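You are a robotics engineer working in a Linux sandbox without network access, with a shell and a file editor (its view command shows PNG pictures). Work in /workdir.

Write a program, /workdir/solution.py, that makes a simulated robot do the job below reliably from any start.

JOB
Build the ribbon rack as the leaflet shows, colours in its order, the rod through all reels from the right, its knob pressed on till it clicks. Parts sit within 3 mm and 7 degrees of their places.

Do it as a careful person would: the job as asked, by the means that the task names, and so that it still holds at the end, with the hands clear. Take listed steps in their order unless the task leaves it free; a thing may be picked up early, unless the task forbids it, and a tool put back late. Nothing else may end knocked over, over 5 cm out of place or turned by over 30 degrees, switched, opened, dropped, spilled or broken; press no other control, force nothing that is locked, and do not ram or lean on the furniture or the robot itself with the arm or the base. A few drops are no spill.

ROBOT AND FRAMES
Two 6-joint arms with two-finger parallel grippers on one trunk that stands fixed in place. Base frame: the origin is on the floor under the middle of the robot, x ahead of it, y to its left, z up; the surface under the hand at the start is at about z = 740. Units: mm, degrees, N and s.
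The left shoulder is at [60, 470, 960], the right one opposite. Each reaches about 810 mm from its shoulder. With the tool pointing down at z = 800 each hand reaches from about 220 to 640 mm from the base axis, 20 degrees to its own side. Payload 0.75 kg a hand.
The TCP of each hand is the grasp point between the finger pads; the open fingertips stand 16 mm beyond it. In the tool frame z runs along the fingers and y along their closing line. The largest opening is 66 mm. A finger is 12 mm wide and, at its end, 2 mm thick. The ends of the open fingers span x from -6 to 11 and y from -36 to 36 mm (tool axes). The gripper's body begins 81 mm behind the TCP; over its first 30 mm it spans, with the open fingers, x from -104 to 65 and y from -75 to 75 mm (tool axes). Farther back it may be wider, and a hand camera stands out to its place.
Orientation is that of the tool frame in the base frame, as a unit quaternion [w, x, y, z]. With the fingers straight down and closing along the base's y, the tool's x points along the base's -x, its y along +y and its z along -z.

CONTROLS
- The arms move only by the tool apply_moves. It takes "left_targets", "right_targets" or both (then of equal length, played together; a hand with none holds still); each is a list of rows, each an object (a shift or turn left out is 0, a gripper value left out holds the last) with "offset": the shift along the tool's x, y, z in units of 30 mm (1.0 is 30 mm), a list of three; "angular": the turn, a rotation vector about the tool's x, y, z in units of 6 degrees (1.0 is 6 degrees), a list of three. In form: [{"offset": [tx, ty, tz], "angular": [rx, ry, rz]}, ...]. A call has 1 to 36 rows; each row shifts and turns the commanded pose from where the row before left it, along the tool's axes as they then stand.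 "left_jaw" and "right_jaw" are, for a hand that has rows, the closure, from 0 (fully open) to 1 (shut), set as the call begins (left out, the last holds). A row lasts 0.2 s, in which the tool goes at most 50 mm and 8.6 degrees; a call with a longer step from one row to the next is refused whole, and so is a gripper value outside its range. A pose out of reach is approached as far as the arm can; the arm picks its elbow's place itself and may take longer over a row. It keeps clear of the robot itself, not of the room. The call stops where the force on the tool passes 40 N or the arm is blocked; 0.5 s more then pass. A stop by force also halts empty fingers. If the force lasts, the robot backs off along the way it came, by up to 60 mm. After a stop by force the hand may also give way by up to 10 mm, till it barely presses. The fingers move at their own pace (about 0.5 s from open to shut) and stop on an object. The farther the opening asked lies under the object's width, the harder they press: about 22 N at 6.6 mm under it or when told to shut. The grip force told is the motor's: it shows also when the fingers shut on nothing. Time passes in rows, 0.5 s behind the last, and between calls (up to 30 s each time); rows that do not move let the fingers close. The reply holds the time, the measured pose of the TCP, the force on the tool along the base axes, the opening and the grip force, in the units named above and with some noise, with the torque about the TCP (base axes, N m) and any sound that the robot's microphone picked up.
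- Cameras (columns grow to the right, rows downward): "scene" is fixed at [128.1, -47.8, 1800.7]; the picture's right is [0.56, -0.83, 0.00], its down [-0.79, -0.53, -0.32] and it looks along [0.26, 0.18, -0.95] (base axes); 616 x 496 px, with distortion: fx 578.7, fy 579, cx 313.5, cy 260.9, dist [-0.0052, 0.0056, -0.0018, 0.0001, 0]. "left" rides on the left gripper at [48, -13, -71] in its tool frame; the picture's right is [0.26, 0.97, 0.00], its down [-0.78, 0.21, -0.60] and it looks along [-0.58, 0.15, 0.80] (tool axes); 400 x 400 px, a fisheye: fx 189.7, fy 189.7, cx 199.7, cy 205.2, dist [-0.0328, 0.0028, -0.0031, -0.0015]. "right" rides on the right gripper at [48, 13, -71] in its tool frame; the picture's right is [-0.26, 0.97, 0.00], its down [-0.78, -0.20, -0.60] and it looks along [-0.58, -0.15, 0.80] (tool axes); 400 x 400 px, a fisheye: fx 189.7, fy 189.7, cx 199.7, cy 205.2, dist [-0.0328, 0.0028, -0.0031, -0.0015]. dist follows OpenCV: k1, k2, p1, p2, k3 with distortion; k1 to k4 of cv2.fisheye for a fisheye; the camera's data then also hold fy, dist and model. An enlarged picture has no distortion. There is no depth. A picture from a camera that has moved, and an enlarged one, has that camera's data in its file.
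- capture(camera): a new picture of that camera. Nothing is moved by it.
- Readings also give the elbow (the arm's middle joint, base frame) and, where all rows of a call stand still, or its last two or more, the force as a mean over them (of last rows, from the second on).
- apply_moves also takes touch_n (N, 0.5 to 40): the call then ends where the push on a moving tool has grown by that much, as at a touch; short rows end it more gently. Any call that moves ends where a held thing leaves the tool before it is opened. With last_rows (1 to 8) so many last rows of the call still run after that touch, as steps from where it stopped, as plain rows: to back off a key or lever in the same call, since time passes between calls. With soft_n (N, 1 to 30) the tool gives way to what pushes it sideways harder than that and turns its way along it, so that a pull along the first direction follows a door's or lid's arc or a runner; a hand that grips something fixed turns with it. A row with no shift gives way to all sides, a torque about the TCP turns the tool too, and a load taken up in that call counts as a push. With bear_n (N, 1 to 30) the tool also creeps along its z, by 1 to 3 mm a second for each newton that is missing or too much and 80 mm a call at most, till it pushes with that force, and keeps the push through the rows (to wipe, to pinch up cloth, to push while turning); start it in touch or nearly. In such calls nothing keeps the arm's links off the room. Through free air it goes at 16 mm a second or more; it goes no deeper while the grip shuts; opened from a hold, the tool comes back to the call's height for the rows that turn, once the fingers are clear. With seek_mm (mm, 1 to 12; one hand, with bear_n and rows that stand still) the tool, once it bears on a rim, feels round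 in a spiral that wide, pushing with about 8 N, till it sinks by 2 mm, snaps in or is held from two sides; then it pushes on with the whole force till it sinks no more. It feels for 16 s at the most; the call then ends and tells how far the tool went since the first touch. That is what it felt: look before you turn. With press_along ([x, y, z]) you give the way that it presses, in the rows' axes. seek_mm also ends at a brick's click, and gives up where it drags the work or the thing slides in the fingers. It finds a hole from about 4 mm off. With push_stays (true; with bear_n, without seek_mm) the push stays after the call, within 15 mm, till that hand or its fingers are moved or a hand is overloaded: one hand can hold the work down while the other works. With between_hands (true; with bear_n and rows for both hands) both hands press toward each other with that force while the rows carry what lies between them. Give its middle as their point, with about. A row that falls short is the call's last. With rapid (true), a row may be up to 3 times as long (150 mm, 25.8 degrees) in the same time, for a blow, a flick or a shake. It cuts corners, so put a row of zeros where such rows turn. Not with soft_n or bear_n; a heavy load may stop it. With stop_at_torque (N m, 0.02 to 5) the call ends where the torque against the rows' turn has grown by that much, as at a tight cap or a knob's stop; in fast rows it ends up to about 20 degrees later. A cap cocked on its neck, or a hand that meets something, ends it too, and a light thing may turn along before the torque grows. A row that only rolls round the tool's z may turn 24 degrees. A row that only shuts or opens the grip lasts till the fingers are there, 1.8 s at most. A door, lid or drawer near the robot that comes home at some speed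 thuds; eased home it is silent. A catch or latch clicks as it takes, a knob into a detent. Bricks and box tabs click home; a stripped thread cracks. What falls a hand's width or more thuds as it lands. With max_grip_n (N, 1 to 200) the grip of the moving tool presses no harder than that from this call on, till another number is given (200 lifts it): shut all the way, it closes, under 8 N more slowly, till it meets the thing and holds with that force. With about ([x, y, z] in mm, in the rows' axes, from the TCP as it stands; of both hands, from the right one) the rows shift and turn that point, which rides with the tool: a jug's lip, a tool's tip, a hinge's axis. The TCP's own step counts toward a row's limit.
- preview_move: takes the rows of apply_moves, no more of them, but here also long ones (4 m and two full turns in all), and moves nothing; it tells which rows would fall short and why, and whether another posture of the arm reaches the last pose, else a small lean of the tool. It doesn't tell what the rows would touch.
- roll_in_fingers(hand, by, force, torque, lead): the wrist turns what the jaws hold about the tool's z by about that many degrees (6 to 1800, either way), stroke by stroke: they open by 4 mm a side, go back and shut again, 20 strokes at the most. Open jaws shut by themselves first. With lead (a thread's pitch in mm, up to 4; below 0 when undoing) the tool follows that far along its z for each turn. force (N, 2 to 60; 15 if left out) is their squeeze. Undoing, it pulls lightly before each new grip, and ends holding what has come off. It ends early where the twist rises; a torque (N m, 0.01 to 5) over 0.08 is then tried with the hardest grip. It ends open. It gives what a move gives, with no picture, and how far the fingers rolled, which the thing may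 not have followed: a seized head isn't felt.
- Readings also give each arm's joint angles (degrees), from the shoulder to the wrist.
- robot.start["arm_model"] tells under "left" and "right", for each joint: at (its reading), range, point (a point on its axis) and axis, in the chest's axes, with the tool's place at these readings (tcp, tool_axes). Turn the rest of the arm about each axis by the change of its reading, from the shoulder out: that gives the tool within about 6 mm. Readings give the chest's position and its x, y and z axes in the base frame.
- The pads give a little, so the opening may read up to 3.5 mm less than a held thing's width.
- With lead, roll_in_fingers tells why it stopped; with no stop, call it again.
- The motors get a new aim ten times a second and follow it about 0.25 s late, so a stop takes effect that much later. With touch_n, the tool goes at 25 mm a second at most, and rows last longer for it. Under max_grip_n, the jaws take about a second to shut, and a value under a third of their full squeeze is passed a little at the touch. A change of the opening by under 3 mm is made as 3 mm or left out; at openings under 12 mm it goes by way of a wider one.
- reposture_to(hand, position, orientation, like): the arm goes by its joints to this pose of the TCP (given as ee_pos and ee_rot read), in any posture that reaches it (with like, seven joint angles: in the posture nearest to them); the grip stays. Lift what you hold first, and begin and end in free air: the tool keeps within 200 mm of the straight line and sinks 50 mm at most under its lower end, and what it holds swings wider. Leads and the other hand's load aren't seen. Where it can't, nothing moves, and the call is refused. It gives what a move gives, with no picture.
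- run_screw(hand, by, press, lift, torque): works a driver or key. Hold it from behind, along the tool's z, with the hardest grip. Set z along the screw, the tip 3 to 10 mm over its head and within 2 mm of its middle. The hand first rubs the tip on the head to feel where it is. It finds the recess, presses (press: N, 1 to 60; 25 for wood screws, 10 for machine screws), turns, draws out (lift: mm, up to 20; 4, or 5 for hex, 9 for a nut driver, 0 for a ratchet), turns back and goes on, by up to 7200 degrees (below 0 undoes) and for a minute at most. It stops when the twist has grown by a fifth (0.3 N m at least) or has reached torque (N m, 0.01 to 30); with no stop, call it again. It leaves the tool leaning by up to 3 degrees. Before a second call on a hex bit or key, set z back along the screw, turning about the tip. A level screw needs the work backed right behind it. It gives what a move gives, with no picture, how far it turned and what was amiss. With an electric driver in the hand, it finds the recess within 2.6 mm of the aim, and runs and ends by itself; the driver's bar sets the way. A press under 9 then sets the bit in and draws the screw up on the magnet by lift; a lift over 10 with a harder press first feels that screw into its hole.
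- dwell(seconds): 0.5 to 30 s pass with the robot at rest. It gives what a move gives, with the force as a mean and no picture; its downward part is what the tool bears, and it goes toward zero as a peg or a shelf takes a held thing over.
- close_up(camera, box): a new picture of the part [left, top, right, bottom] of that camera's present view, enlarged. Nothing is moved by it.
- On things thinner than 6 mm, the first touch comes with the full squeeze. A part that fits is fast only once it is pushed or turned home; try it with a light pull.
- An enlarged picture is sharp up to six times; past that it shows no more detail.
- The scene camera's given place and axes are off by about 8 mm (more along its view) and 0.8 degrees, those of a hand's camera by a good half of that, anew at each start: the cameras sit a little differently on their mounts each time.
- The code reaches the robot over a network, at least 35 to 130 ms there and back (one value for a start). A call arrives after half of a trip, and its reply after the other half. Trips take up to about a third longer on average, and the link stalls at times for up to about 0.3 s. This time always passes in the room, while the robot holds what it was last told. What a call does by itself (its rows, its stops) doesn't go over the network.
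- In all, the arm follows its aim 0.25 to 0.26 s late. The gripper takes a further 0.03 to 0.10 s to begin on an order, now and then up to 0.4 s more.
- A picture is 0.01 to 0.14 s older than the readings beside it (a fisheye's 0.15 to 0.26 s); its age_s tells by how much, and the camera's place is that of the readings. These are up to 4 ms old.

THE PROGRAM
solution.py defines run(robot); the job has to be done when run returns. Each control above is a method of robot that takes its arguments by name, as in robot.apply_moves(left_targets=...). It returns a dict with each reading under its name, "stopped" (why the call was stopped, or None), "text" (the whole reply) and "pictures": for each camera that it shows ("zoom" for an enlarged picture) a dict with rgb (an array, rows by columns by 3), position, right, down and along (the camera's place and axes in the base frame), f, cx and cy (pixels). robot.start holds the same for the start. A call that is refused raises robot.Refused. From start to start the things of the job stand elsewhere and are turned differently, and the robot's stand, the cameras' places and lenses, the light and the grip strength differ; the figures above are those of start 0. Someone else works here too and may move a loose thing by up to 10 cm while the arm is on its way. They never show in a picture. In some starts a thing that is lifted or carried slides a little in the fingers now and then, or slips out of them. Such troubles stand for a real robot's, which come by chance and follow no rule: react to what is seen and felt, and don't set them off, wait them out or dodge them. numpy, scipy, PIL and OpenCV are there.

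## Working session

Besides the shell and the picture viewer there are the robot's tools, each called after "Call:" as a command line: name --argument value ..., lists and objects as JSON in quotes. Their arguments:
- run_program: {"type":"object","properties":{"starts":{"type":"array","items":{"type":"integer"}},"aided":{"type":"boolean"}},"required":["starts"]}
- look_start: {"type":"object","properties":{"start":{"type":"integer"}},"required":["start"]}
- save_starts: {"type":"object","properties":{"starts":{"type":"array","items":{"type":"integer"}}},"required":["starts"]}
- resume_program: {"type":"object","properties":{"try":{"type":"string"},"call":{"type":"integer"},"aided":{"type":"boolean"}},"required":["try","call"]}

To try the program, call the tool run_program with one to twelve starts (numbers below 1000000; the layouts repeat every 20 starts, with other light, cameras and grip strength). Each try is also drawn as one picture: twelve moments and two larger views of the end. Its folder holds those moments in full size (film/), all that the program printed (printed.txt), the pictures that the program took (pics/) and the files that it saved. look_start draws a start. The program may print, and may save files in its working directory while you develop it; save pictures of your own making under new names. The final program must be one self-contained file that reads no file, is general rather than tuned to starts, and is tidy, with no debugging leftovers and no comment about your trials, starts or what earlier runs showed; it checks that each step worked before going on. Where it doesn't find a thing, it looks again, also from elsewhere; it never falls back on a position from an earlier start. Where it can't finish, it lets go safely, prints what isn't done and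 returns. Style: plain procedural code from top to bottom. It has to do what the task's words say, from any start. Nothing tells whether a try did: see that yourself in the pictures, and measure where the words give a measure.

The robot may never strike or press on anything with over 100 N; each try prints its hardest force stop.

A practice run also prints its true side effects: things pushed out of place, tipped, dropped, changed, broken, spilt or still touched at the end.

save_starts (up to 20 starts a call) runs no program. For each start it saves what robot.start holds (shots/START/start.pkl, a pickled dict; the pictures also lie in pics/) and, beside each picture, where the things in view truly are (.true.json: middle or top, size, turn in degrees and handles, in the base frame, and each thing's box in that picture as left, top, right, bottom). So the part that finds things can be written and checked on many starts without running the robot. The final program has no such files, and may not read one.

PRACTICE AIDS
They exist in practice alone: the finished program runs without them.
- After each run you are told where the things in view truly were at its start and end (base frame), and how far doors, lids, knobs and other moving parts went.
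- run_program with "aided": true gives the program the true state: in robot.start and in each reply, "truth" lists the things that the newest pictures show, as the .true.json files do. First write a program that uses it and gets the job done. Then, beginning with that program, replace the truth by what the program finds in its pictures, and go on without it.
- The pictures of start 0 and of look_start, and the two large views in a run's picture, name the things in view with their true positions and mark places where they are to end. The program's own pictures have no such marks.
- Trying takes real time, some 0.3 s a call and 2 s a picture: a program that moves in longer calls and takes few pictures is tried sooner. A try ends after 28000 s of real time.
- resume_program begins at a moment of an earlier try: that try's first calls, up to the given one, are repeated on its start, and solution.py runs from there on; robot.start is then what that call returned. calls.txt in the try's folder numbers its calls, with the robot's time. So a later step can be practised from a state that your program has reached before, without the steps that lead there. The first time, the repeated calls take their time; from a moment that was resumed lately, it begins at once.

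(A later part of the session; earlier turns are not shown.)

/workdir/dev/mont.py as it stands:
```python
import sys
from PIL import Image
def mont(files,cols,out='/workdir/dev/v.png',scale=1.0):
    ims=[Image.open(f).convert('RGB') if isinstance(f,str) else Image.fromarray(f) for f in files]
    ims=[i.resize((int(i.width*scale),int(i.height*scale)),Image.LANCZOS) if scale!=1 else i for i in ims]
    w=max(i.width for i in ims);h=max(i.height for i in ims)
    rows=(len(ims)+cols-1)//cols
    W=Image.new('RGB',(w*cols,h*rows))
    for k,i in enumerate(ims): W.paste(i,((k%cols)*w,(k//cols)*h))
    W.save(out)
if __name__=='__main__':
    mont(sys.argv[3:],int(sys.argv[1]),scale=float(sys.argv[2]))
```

View /workdir/dev/v.png

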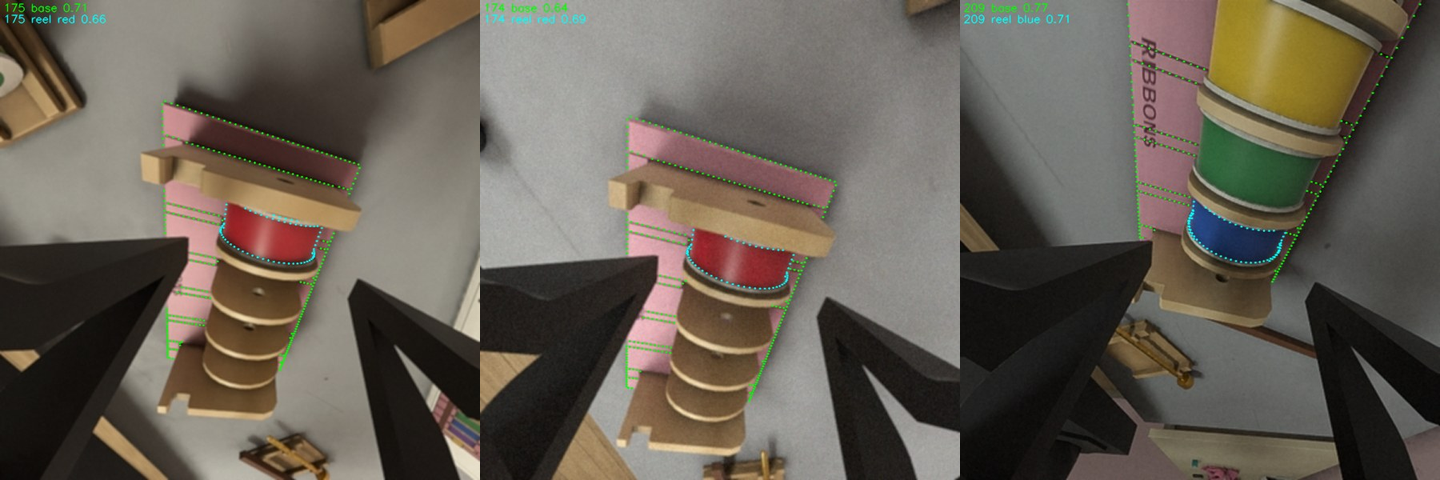

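```bash
cd /workdir/dev; python3 mont.py 4 0.8 ../runs/020_start5/ov_0100* ../runs/020_start6/ov_0112* ../runs/020_start6/ov_0171* ../runs/020_start10/ov_0158* ../runs/020_start5/ov_0070* ../runs/020_start6/ov_0215* ../runs/020_start6/ov_0355* ../runs/020_start9/ov_0300*; grep -A12 "^\[100\]" ../runs/020_start5/log.txt | cut -c1-170 | head -16; grep -A8 "^\[112\]" ../runs/020_start6/log.txt | cut -c1-170 | head -12
```

```text
[100]   match left base n 468 m 0.60 odd 0.0 chg [-0.09 -0.03 -0.01  0.01  0.01  0.09] sd [0.09 0.13 0.17 0.17 0.16 0.08] 0.4s
[100]   match left divider 0 n 103 m 0.43 odd 5.9 chg [ 1.93 -5.47 -2.33 -4.09 -1.5  -0.36] sd [0.37 2.15 0.6  2.   0.29 0.3 ] 0.0s
[100]   WORK divider 0 [ 2.76 -5.25 -2.74 -4.26 -1.44 -0.62]
[101]   jaw left 16.0 15.8 0.0
[102]   move left at [433.4   1.7 866. ] miss [-0.22  0.97  0.72] [-0.    0.14  0.09] F [-3.8, 4.7, 0.1] w 15.8
[103]   match left base n 353 m 0.62 odd 0.5 chg [ 0.09 -0.07 -0.18 -0.13 -0.09 -0.15] sd [0.08 0.14 0.26 0.18 0.2  0.09] 0.5s
[103]   match left divider 0 n 128 m 0.54 odd 0.8 chg [-0.03  0.57 -0.34 -0.21 -0.07  0.18] sd [0.24 0.47 0.6  0.67 0.22 0.19] 0.1s
[103]   SEAT divider 0 [-0.02  0.51 -0.31 -0.22 -0.08  0.16]
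[103] STEP divider 1
[105]   travel left at [558.8 231.3 862.9] miss [-1.38 -3.64  1.5 ] [ 0.03  0.07 -0.1 ] room 94 w 19.9 2.5s
[106]   match left stand n 293 m 0.58 odd 1.4 chg [-0.07  0.12 -0.68  0.3  -0.01  0.08] sd [0.06 0.08 0.18 0.18 0.16 0.07] 0.4s
[106]   match left divider 1 n 137 m 0.63 odd 0.4 chg [ 0.15  0.06 -0.   -0.   -0.22 -0.04] sd [0.11 0.42 0.27 0.22 0.1  0.1 ] 0.1s
[107]   move left at [557.  229.3 818.5] miss [ 0.41 -1.51  0.92] [-0.22 -0.11  0.05] F [1.0, -0.5, 1.8] w 19.9
[108]   match left stand n 247 m 0.56 odd 1.5 chg [-0.06  0.46  0.45  0.22 -0.01 -0.01] sd [0.06 0.08 0.15 0.15 0.15 0.07] 0.3s
[108]   match left divider 1 n 133 m 0.65 odd 0.7 chg [ 0.03 -0.03 -0.21  0.01  0.06 -0.  ] sd [0.1  0.36 0.23 0.2  0.09 0.09] 0.1s
[112]   match left base n 522 m 0.61 odd 0.2 chg [-0.21 -0.23  0.18 -0.02  0.04  0.14] sd [0.09 0.12 0.16 0.17 0.15 0.08] 0.5s
[112]   match left divider 0 n 111 m 0.40 odd 10.8 chg [ 1.68 -6.56 -4.14 -4.36 -1.37 -0.22] sd [0.38 2.2  0.62 2.07 0.33 0.28] 0.1s
[112]   WORK divider 0 [ 2.66 -4.99 -2.22 -3.99 -1.39 -0.6 ]
[113]   jaw left 16.0 15.8 0.0
[114]   move left at [411.2  -5.2 867.6] miss [ 0.26  0.46 -0.03] [-0.   -0.03 -0.04] F [-2.9, 3.8, 0.0] w 15.8
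[115]   match left base n 342 m 0.64 odd 0.5 chg [ 0.22 -0.11 -0.34 -0.07 -0.07 -0.2 ] sd [0.07 0.14 0.25 0.18 0.19 0.1 ] 0.4s
[115]   match left divider 0 n 131 m 0.58 odd 0.9 chg [-0.08  0.44  0.04 -0.05 -0.11  0.31] sd [0.23 0.42 0.51 0.56 0.21 0.18] 0.0s
[115]   SEAT divider 0 [-0.05  0.4   0.05 -0.05 -0.12  0.27]
[115] STEP divider 1
[117]   travel left at [499.9 202.2 864.7] miss [-0.47 -1.19 -0.33] [0.04 0.14 0.13] room 95 w 19.8 2.6s
[118]   match left stand n 263 m 0.59 odd 0.8 chg [ 0.1   0.16 -0.13  0.26 -0.09  0.03] sd [0.06 0.07 0.17 0.17 0.16 0.07] 0.7s
```

View /workdir/dev/v.png

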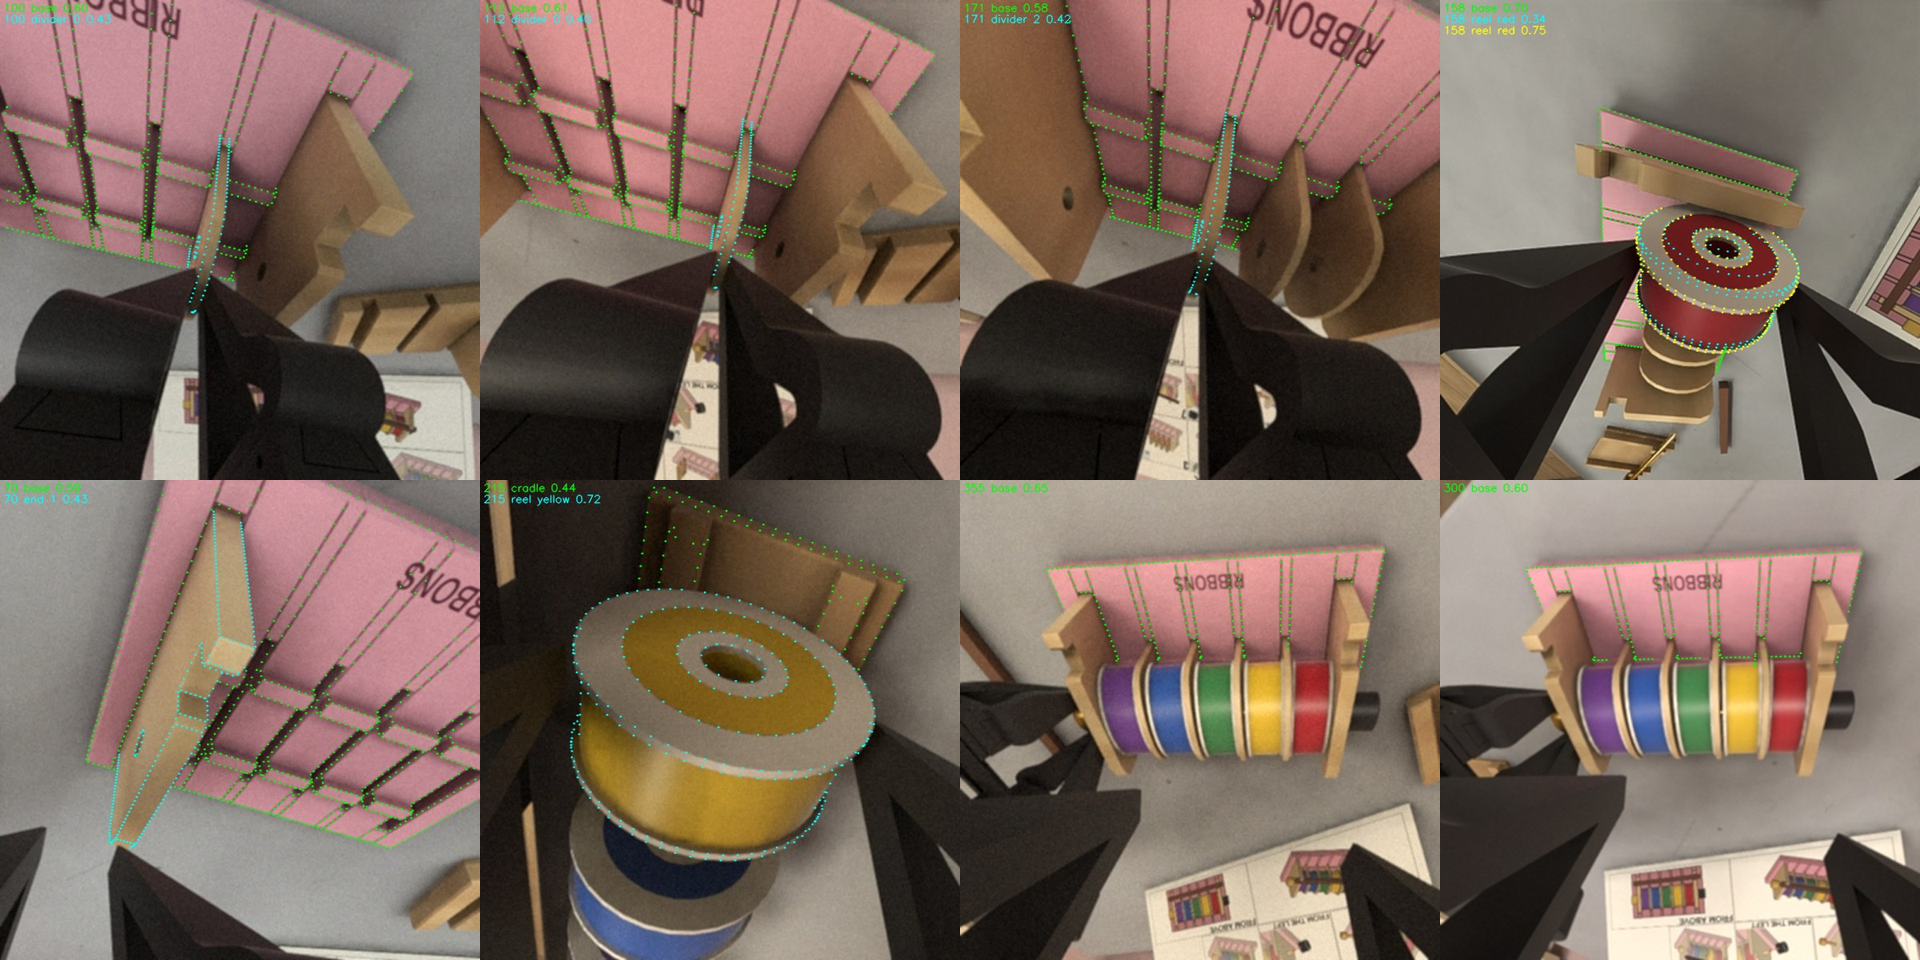

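```bash
cd /workdir/dev; wc -l src/*.py; cat build.sh; cat src/geo.py src/shape.py src/parts.py
```

```text
  184 src/belief.py
   93 src/debug.py
  183 src/fit.py
  120 src/geo.py
  152 src/grip.py
  213 src/move.py
  150 src/parts.py
   82 src/room.py
   94 src/shape.py
  187 src/site.py
  305 src/steps.py
   21 src/truth.py
   75 src/x3.py
   71 src/x4.py
   16 src/x5.py
   23 src/x6.py
   24 src/x7.py
   13 src/x8.py
   67 src/x_collect.py
   57 src/x_collect2.py
   26 src/x_head.py
 2156 total
#!/bin/bash
cd /workdir/dev/src; F=""; for n in "$@"; do F="$F $n.py"; done
cat $F > /workdir/solution.py; python3 -m py_compile /workdir/solution.py; rm -rf /workdir/__pycache__
import numpy as np
import cv2
from scipy.spatial import ConvexHull

SIDE = {"left": 1.0, "right": -1.0}
SHOULDER = {hand: np.array([60.0, 470.0 * side, 960.0]) for hand, side in SIDE.items()}
UPPER_ARM = np.array([59.6, 0.0, 300.0])
FOREARM = 300.0
ARM_REACH = np.linalg.norm(UPPER_ARM) + FOREARM
HAND = 199.7
JOINT_RANGE = np.radians([[-175, 175], [-104, 70], [2, 178], [-175, 175], [-105, 126], [-175, 175]])
EX, EY, EZ = np.eye(3)


def unit(v):
    v = np.asarray(v, float)
    return v / np.linalg.norm(v)


def rot(v):
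    """Rotation matrix of a rotation vector (radians)."""
    return cv2.Rodrigues(np.asarray(v, float))[0]


def rotvec(R):
    angle = np.arccos(np.clip((np.trace(R) - 1) / 2, -1, 1))
    if angle > 3.0:
        return cv2.Rodrigues(np.ascontiguousarray(R))[0].ravel()
    v = np.array([R[2, 1] - R[1, 2], R[0, 2] - R[2, 0], R[1, 0] - R[0, 1]]) / 2
    return v if angle < 1e-6 else v * angle / np.sin(angle)


def pose(p=(0, 0, 0), R=None):
    T = np.eye(4)
    T[:3, 3] = p
    if R is not None:
        T[:3, :3] = R
    return T


def turn(axis, degrees):
    return pose(R=rot(np.asarray(axis, float) * np.radians(degrees)))


def shift(x=0.0, y=0.0, z=0.0):
    return pose((x, y, z))


def inv(T):
    return pose(-T[:3, :3].T @ T[:3, 3], T[:3, :3].T)


def apply(T, points):
    return np.asarray(points, float) @ T[:3, :3].T + T[:3, 3]


def small(d):
    """Pose of six numbers: a shift (mm) and a rotation vector (radians)."""
    return pose(d[:3], rot(d[3:]))


def six(T):
    return np.concatenate([T[:3, 3], rotvec(T[:3, :3])])


def yaw_of(T):
    return np.degrees(np.arctan2(T[1, 0], T[0, 0]))


def wrap(degrees):
    return (degrees + 180) % 360 - 180


def from_quat(q):
    w, x, y, z = unit(q)
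    return np.array([[1 - 2 * (y * y + z * z), 2 * (x * y - w * z), 2 * (x * z + w * y)],
                     [2 * (x * y + w * z), 1 - 2 * (x * x + z * z), 2 * (y * z - w * x)],
                     [2 * (x * z - w * y), 2 * (y * z + w * x), 1 - 2 * (x * x + y * y)]])


def to_quat(R):
    v = rotvec(R)
    angle = np.linalg.norm(v)
    return [float(np.cos(angle / 2))] + [float(c) for c in v / max(angle, 1e-9) * np.sin(angle / 2)]


def about_y(a):
    return np.array([[np.cos(a), 0, np.sin(a)], [0, 1, 0], [-np.sin(a), 0, np.cos(a)]])


def about_z(a):
    return np.array([[np.cos(a), -np.sin(a), 0], [np.sin(a), np.cos(a), 0], [0, 0, 1]])


def chain(hand, q):
    """Tool pose at the joint angles q, with a point on each joint's axis and the axes."""
    shoulder = SHOULDER[hand]
    R1 = about_z(q[0]) @ about_y(q[1])
    elbow = shoulder + R1 @ UPPER_ARM
    R2 = R1 @ about_y(q[2])
    wrist = elbow + R2[:, 2] * FOREARM
    R4 = R2 @ about_z(q[3]) @ about_y(q[4])
    R5 = R4 @ about_z(q[5])
    points = np.array([shoulder, shoulder, elbow, wrist, wrist, wrist])
    axes = np.array([EZ, R1[:, 1], R1[:, 1], R2[:, 2], R4[:, 1], R4[:, 2]])
    return pose(wrist + R5[:, 2] * HAND, R5), points, axes


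def joints_for(hand, T):
    """Joint angles (elbow up, wrist bent down) for a tool pose, and the reach left over in mm."""
    w = T[:3, 3] - T[:3, 2] * HAND - SHOULDER[hand]
    upper = np.linalg.norm(UPPER_ARM)
    crook = np.arctan2(UPPER_ARM[0], UPPER_ARM[2])
    d = np.linalg.norm(w)
    bend = np.arccos(np.clip((d * d - upper ** 2 - FOREARM ** 2) / (2 * upper * FOREARM), -1, 1))
    lean = np.arctan2(np.hypot(w[0], w[1]), w[2]) - np.arctan2(FOREARM * np.sin(bend), upper + FOREARM * np.cos(bend))
    q = [np.arctan2(w[1], w[0]), lean - crook, bend + crook]
    W = (about_z(q[0]) @ about_y(q[1] + q[2])).T @ T[:3, :3]
    q += [np.arctan2(W[1, 2], W[0, 2]), np.arccos(np.clip(W[2, 2], -1, 1)), np.arctan2(W[2, 1], -W[2, 0])]
    return np.array(q), ARM_REACH - d


# ---------------------------------------------------------------- shapes of the parts
# A shape holds points along its edges (with their directions), convex solids that hide what is
# behind them, and round sides, whose outline depends on the view.

def new_shape():
    return {"points": np.zeros((0, 3)), "tangents": np.zeros((0, 3)), "grooves": np.zeros(0, bool),
            "solids": [], "corners": np.zeros((0, 3)), "rounds": []}


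def add_line(shape, corners, closed=False, step=3.0, groove=False):
    corners = np.asarray(corners, float)
    if closed:
        corners = np.vstack([corners, corners[:1]])
    for a, b in zip(corners[:-1], corners[1:]):
        n = max(1, int(np.linalg.norm(b - a) / step))
        shape["points"] = np.vstack([shape["points"], a + (b - a) * ((np.arange(n) + 0.5) / n)[:, None]])
        shape["tangents"] = np.vstack([shape["tangents"], np.tile(unit(b - a), (n, 1))])
        shape["grooves"] = np.append(shape["grooves"], [groove] * n)


def ring(x, y, z, radius, n=32):
    a = np.arange(n) * 2 * np.pi / n
    return np.column_stack([np.full(n, x), y + radius * np.cos(a), z + radius * np.sin(a)])


def add_ring(shape, x, y, z, radius, n=32):
    add_line(shape, ring(x, y, z, radius / np.cos(np.pi / n), n), closed=True, step=99)


def add_solid(shape, corners):
    planes = np.unique(ConvexHull(corners).equations.round(5), axis=0)
    centre = np.mean(corners, axis=0)
    shape["corners"] = np.vstack([shape["corners"], corners])
    shape["solids"].append((planes, centre, np.linalg.norm(np.asarray(corners) - centre, axis=1).max()))


def box_corners(xs, ys, zs):
    return np.array([[x, y, z] for x in xs for y in ys for z in zs], float)


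def level_frame(xs, ys, z):
    return [[xs[0], ys[0], z], [xs[1], ys[0], z], [xs[1], ys[1], z], [xs[0], ys[1], z]]


def add_box(shape, xs, ys, zs, foot=False, step=3.0):
    add_solid(shape, box_corners(xs, ys, zs))
    add_line(shape, level_frame(xs, ys, zs[1]), True, step)
    if foot:
        add_line(shape, level_frame(xs, ys, zs[0]), True, step)
    for x in xs:
        for y in ys:
            add_line(shape, [[x, y, zs[0]], [x, y, zs[1]]], step=step)


def add_round(shape, x0, x1, r0, r1=None):
    r1 = r0 if r1 is None else r1
    shape["rounds"].append((x0, x1, r0, r1))
    add_solid(shape, np.vstack([ring(x0, 0, 0, r0, 16), ring(x1, 0, 0, r1, 16)]))


def outline(shape, eye):
    """Edge points, directions and groove marks of a shape as seen from eye (in the shape's frame)."""
    points, tangents, grooves = [shape["points"]], [shape["tangents"]], [shape["grooves"]]
    for x0, x1, r0, r1 in shape["rounds"]:
        slope = (r1 - r0) / (x1 - x0)
        cosine = (r0 + slope * (eye[0] - x0)) / max(np.hypot(eye[1], eye[2]), 1e-6)
        if abs(cosine) < 0.98:
            n = max(min(6, int(abs(x1 - x0)) + 1), int(abs(x1 - x0) / 2.5))
            t = ((np.arange(n) + 0.5) / n)[:, None]
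            for a in np.arctan2(eye[2], eye[1]) + np.array([-1, 1]) * np.arccos(cosine):
                p, q = np.array([[x, r * np.cos(a), r * np.sin(a)] for x, r in ((x0, r0), (x1, r1))])
                points.append(p + (q - p) * t)
                tangents.append(np.tile(unit(q - p), (n, 1)))
                grooves.append(np.zeros(n, bool))
    return np.vstack(points), np.vstack(tangents), np.concatenate(grooves)


def hidden(points, eye, solids, grown=-0.25):
    """Which points are hidden from eye by the solids, each grown by so many mm."""
    rays = points - eye
    lengths = np.linalg.norm(rays, axis=1)
    result = np.zeros(len(points), bool)
    for planes, centre, radius in solids:
        along = rays @ (centre - eye) / lengths
        near = np.flatnonzero((np.sum((centre - eye) ** 2) - along ** 2 < (radius + abs(grown)) ** 2) & ~result)
        if len(near):
            rate = rays[near] @ planes[:, :3].T
            t = (grown - planes[:, :3] @ eye - planes[:, 3]) / np.where(np.abs(rate) < 1e-9, 1e-9, rate)
            first = np.where(rate <= -1e-9, t, 0).max(axis=1)
            last = np.where(rate > -1e-9, t, 1).min(axis=1)
            result[near] = first < last
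    return result


# The rack's frame: origin under the middle of the base, x to the right, y to the back, z up.
# Every part has the same axes as it has in the finished rack.

TABLE = 740.0
BASE_TOP = 18.0
SLOT_FLOOR = 8.0
END_X = (-80.0, 80.0)
DIVIDER_X = (-46.5, -15.5, 15.5, 46.5)
BAY_X = {"red": -62.0, "yellow": -31.0, "green": 0.0, "blue": 31.0, "purple": 62.0}
ROD_Y = 10.0
HOLE_Z = 44.5
REEL_Z = 48.8
NOTCH_Y = -32.0
NOTCH_Z = 64.0
ROD_LENGTH = 184.0
PINCH = np.array([3.2, 0.0, 11.0])


def base_shape():
    shape = new_shape()
    slots = sorted([(x, 4.87, -46.8, 46.8) for x in END_X] + [(x, 2.3, -20.9, 40.9) for x in DIVIDER_X])
    add_solid(shape, box_corners((-99.6, 99.6), (-57.6, 57.6), (0, SLOT_FLOOR)))
    add_line(shape, level_frame((-100, 100), (-58, 58), BASE_TOP - 1), True)
    add_line(shape, level_frame((-99.6, 99.6), (-57.6, 57.6), 0), True)
    walls = [-100] + [x + k * half for x, half, _, _ in slots for k in (-1, 1)] + [100]
    for xs in zip(walls[::2], walls[1::2]):
        add_solid(shape, box_corners(xs, (-58, 58), (0, BASE_TOP - 1)))
    for x, half, front, back in slots:
        add_line(shape, level_frame((x - half, x + half), (front, back), BASE_TOP - 1), True)
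        for ys in ((-58, front), (back, 58)):
            add_solid(shape, box_corners((x - half - 1, x + half + 1), ys, (0, BASE_TOP - 1)))
            for side in (x - half - 0.6, x + half + 0.6):
                add_line(shape, [[side, ys[0] + 1, BASE_TOP], [side, ys[1] - 1, BASE_TOP]], groove=True)
    for x in BAY_X.values():
        for y in (ROD_Y - 18, ROD_Y + 18):
            add_box(shape, (x - 12.2, x + 12.2), (y - 3, y + 3), (BASE_TOP - 1, 23.5))
    return shape


def plate_shape(half, profile, pieces, hole_y):
    shape = new_shape()
    for x in (-half, half):
        add_line(shape, [(x, y, z) for y, z in profile], True, 2.0)
        add_ring(shape, x, hole_y, HOLE_Z, 4.85, 12)
    for piece in pieces:
        add_solid(shape, [(x, y, z) for x in (-half, half) for y, z in piece])
    for y, z in profile:
        if z == 0 or len(pieces) > 1:
            add_line(shape, [(-half, y, z), (half, y, z)], step=1.3)
    return shape


def end_shape():
    back = [(46, 0), (46, 62), (41, 72), (32, 76), (-23.5, 76), (-25.5, 74)]
    notch = [(-25.5, NOTCH_Z), (-38.5, NOTCH_Z)]
    horn = [(-38.5, 74), (-40.5, 76), (-46, 76), (-46, 0)]
    pieces = [back + [(-25.5, 0)], notch + [(-46, 0), (46, 0)], horn + [(-38.5, 0)]]
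    return plate_shape(4.5, back + notch + horn, pieces, ROD_Y)


def divider_shape():
    profile = [(-30, 0), (30, 0)] + [(30 * np.cos(a), 49.4 + 23.7 * np.sin(a)) for a in np.linspace(0, np.pi, 17)]
    return plate_shape(2.0, profile, [profile], 0.0)


def reel_shape():
    shape = new_shape()
    add_round(shape, -10.3, 10.3, 27.5)
    for k in (-1, 1):
        add_round(shape, 10.3 * k, 12 * k, 29)
        for x, radius, n in ((12, 29, 64), (10.3, 29, 64), (12, 20.9, 40), (12, 11, 24), (12, 6.35, 12)):
            add_ring(shape, k * x, 0, 0, radius, n)
    return shape


def rod_shape():
    """The origin is where the shaft meets the head; the tip points along -x."""
    shape = new_shape()
    add_round(shape, 6 - ROD_LENGTH, 0, 4)
    add_round(shape, -ROD_LENGTH, 6 - ROD_LENGTH, 1.6, 4)
    add_round(shape, 0.3, 17.6, 12)
    for x, radius, n in ((-ROD_LENGTH, 1.6, 8), (0.3, 11.7, 32), (17.6, 11.7, 32)):
        add_ring(shape, x, 0, 0, radius, n)
    return shape


def knob_shape():
    """The hole opens along +x."""
    shape = new_shape()
    add_round(shape, -8.8, 9.5, 12)
    add_round(shape, -10, -8.8, 10.8, 12)
    for x, radius in ((-10, 10.8), (-8.8, 12), (9.5, 12)):
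        add_ring(shape, x, 0, 0, radius, 40)
    return shape


def bar_shape():
    shape = new_shape()
    add_box(shape, (-94.8, 94.8), (-5.8, 5.8), (-5.8, 5.8), foot=True, step=2.0)
    return shape


def stand_shape():
    shape = new_shape()
    add_box(shape, (-120, 120), (-40, 40), (0, 6), foot=True)
    for xs in ((-120, -105), (-95, -62.8), (-57.2, -22.8), (-17.2, 17.2), (22.8, 57.2), (62.8, 95), (105, 120)):
        add_box(shape, xs, (-40, 40), (6, 18.5))
    return shape


def cradle_shape():
    shape = new_shape()
    add_box(shape, (-135, 135), (-30, 30), (0, 5.5), foot=True)
    for ys in ((-23, -15), (15, 23)):
        add_box(shape, (-130, 130), ys, (5.5, 12.8))
    return shape


def rest_shape():
    shape = new_shape()
    add_box(shape, (-60, 60), (-55, 55), (0, 4), foot=True)
    for xs in ((-55, -45), (45, 55)):
        add_box(shape, xs, (-55, 55), (4, 15.7))
    return shape


def finger_shape(width):
    """Both fingers in the tool's frame, at an opening."""
    shape = new_shape()
    for k in (-1, 1):
        near, far, outer, near_root, far_root, outer_root = np.array([
            [8.45, 0.2, 16.1], [-1.95, 0.2, 16.1], [8.45, 1.1, 16.1],
            [18.75, 6.1, -40], [-21.6, 5.5, -40], [18.75, 28.2, -40]]) * [1, k, 1] + [0, k * width / 2, 0]
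        for edge in ((near, far), (near, near_root), (far, far_root), (outer, outer_root)):
            add_line(shape, edge, step=2.0)
        add_solid(shape, [near, far, outer, near_root, far_root, outer_root,
                          far + outer - near, far_root + outer_root - near_root])
        add_solid(shape, box_corners((-30, 26), k * (width / 2 + np.array([6.5, 33])), (-80, -41)))
    return shape


SHAPES = {"base": base_shape(), "end": end_shape(), "divider": divider_shape(), "reel": reel_shape(),
          "rod": rod_shape(), "knob": knob_shape(), "bar": bar_shape(), "stand": stand_shape(),
          "cradle": cradle_shape(), "rest": rest_shape()}


def shape_of(name):
    return SHAPES[name.split()[0]]
```

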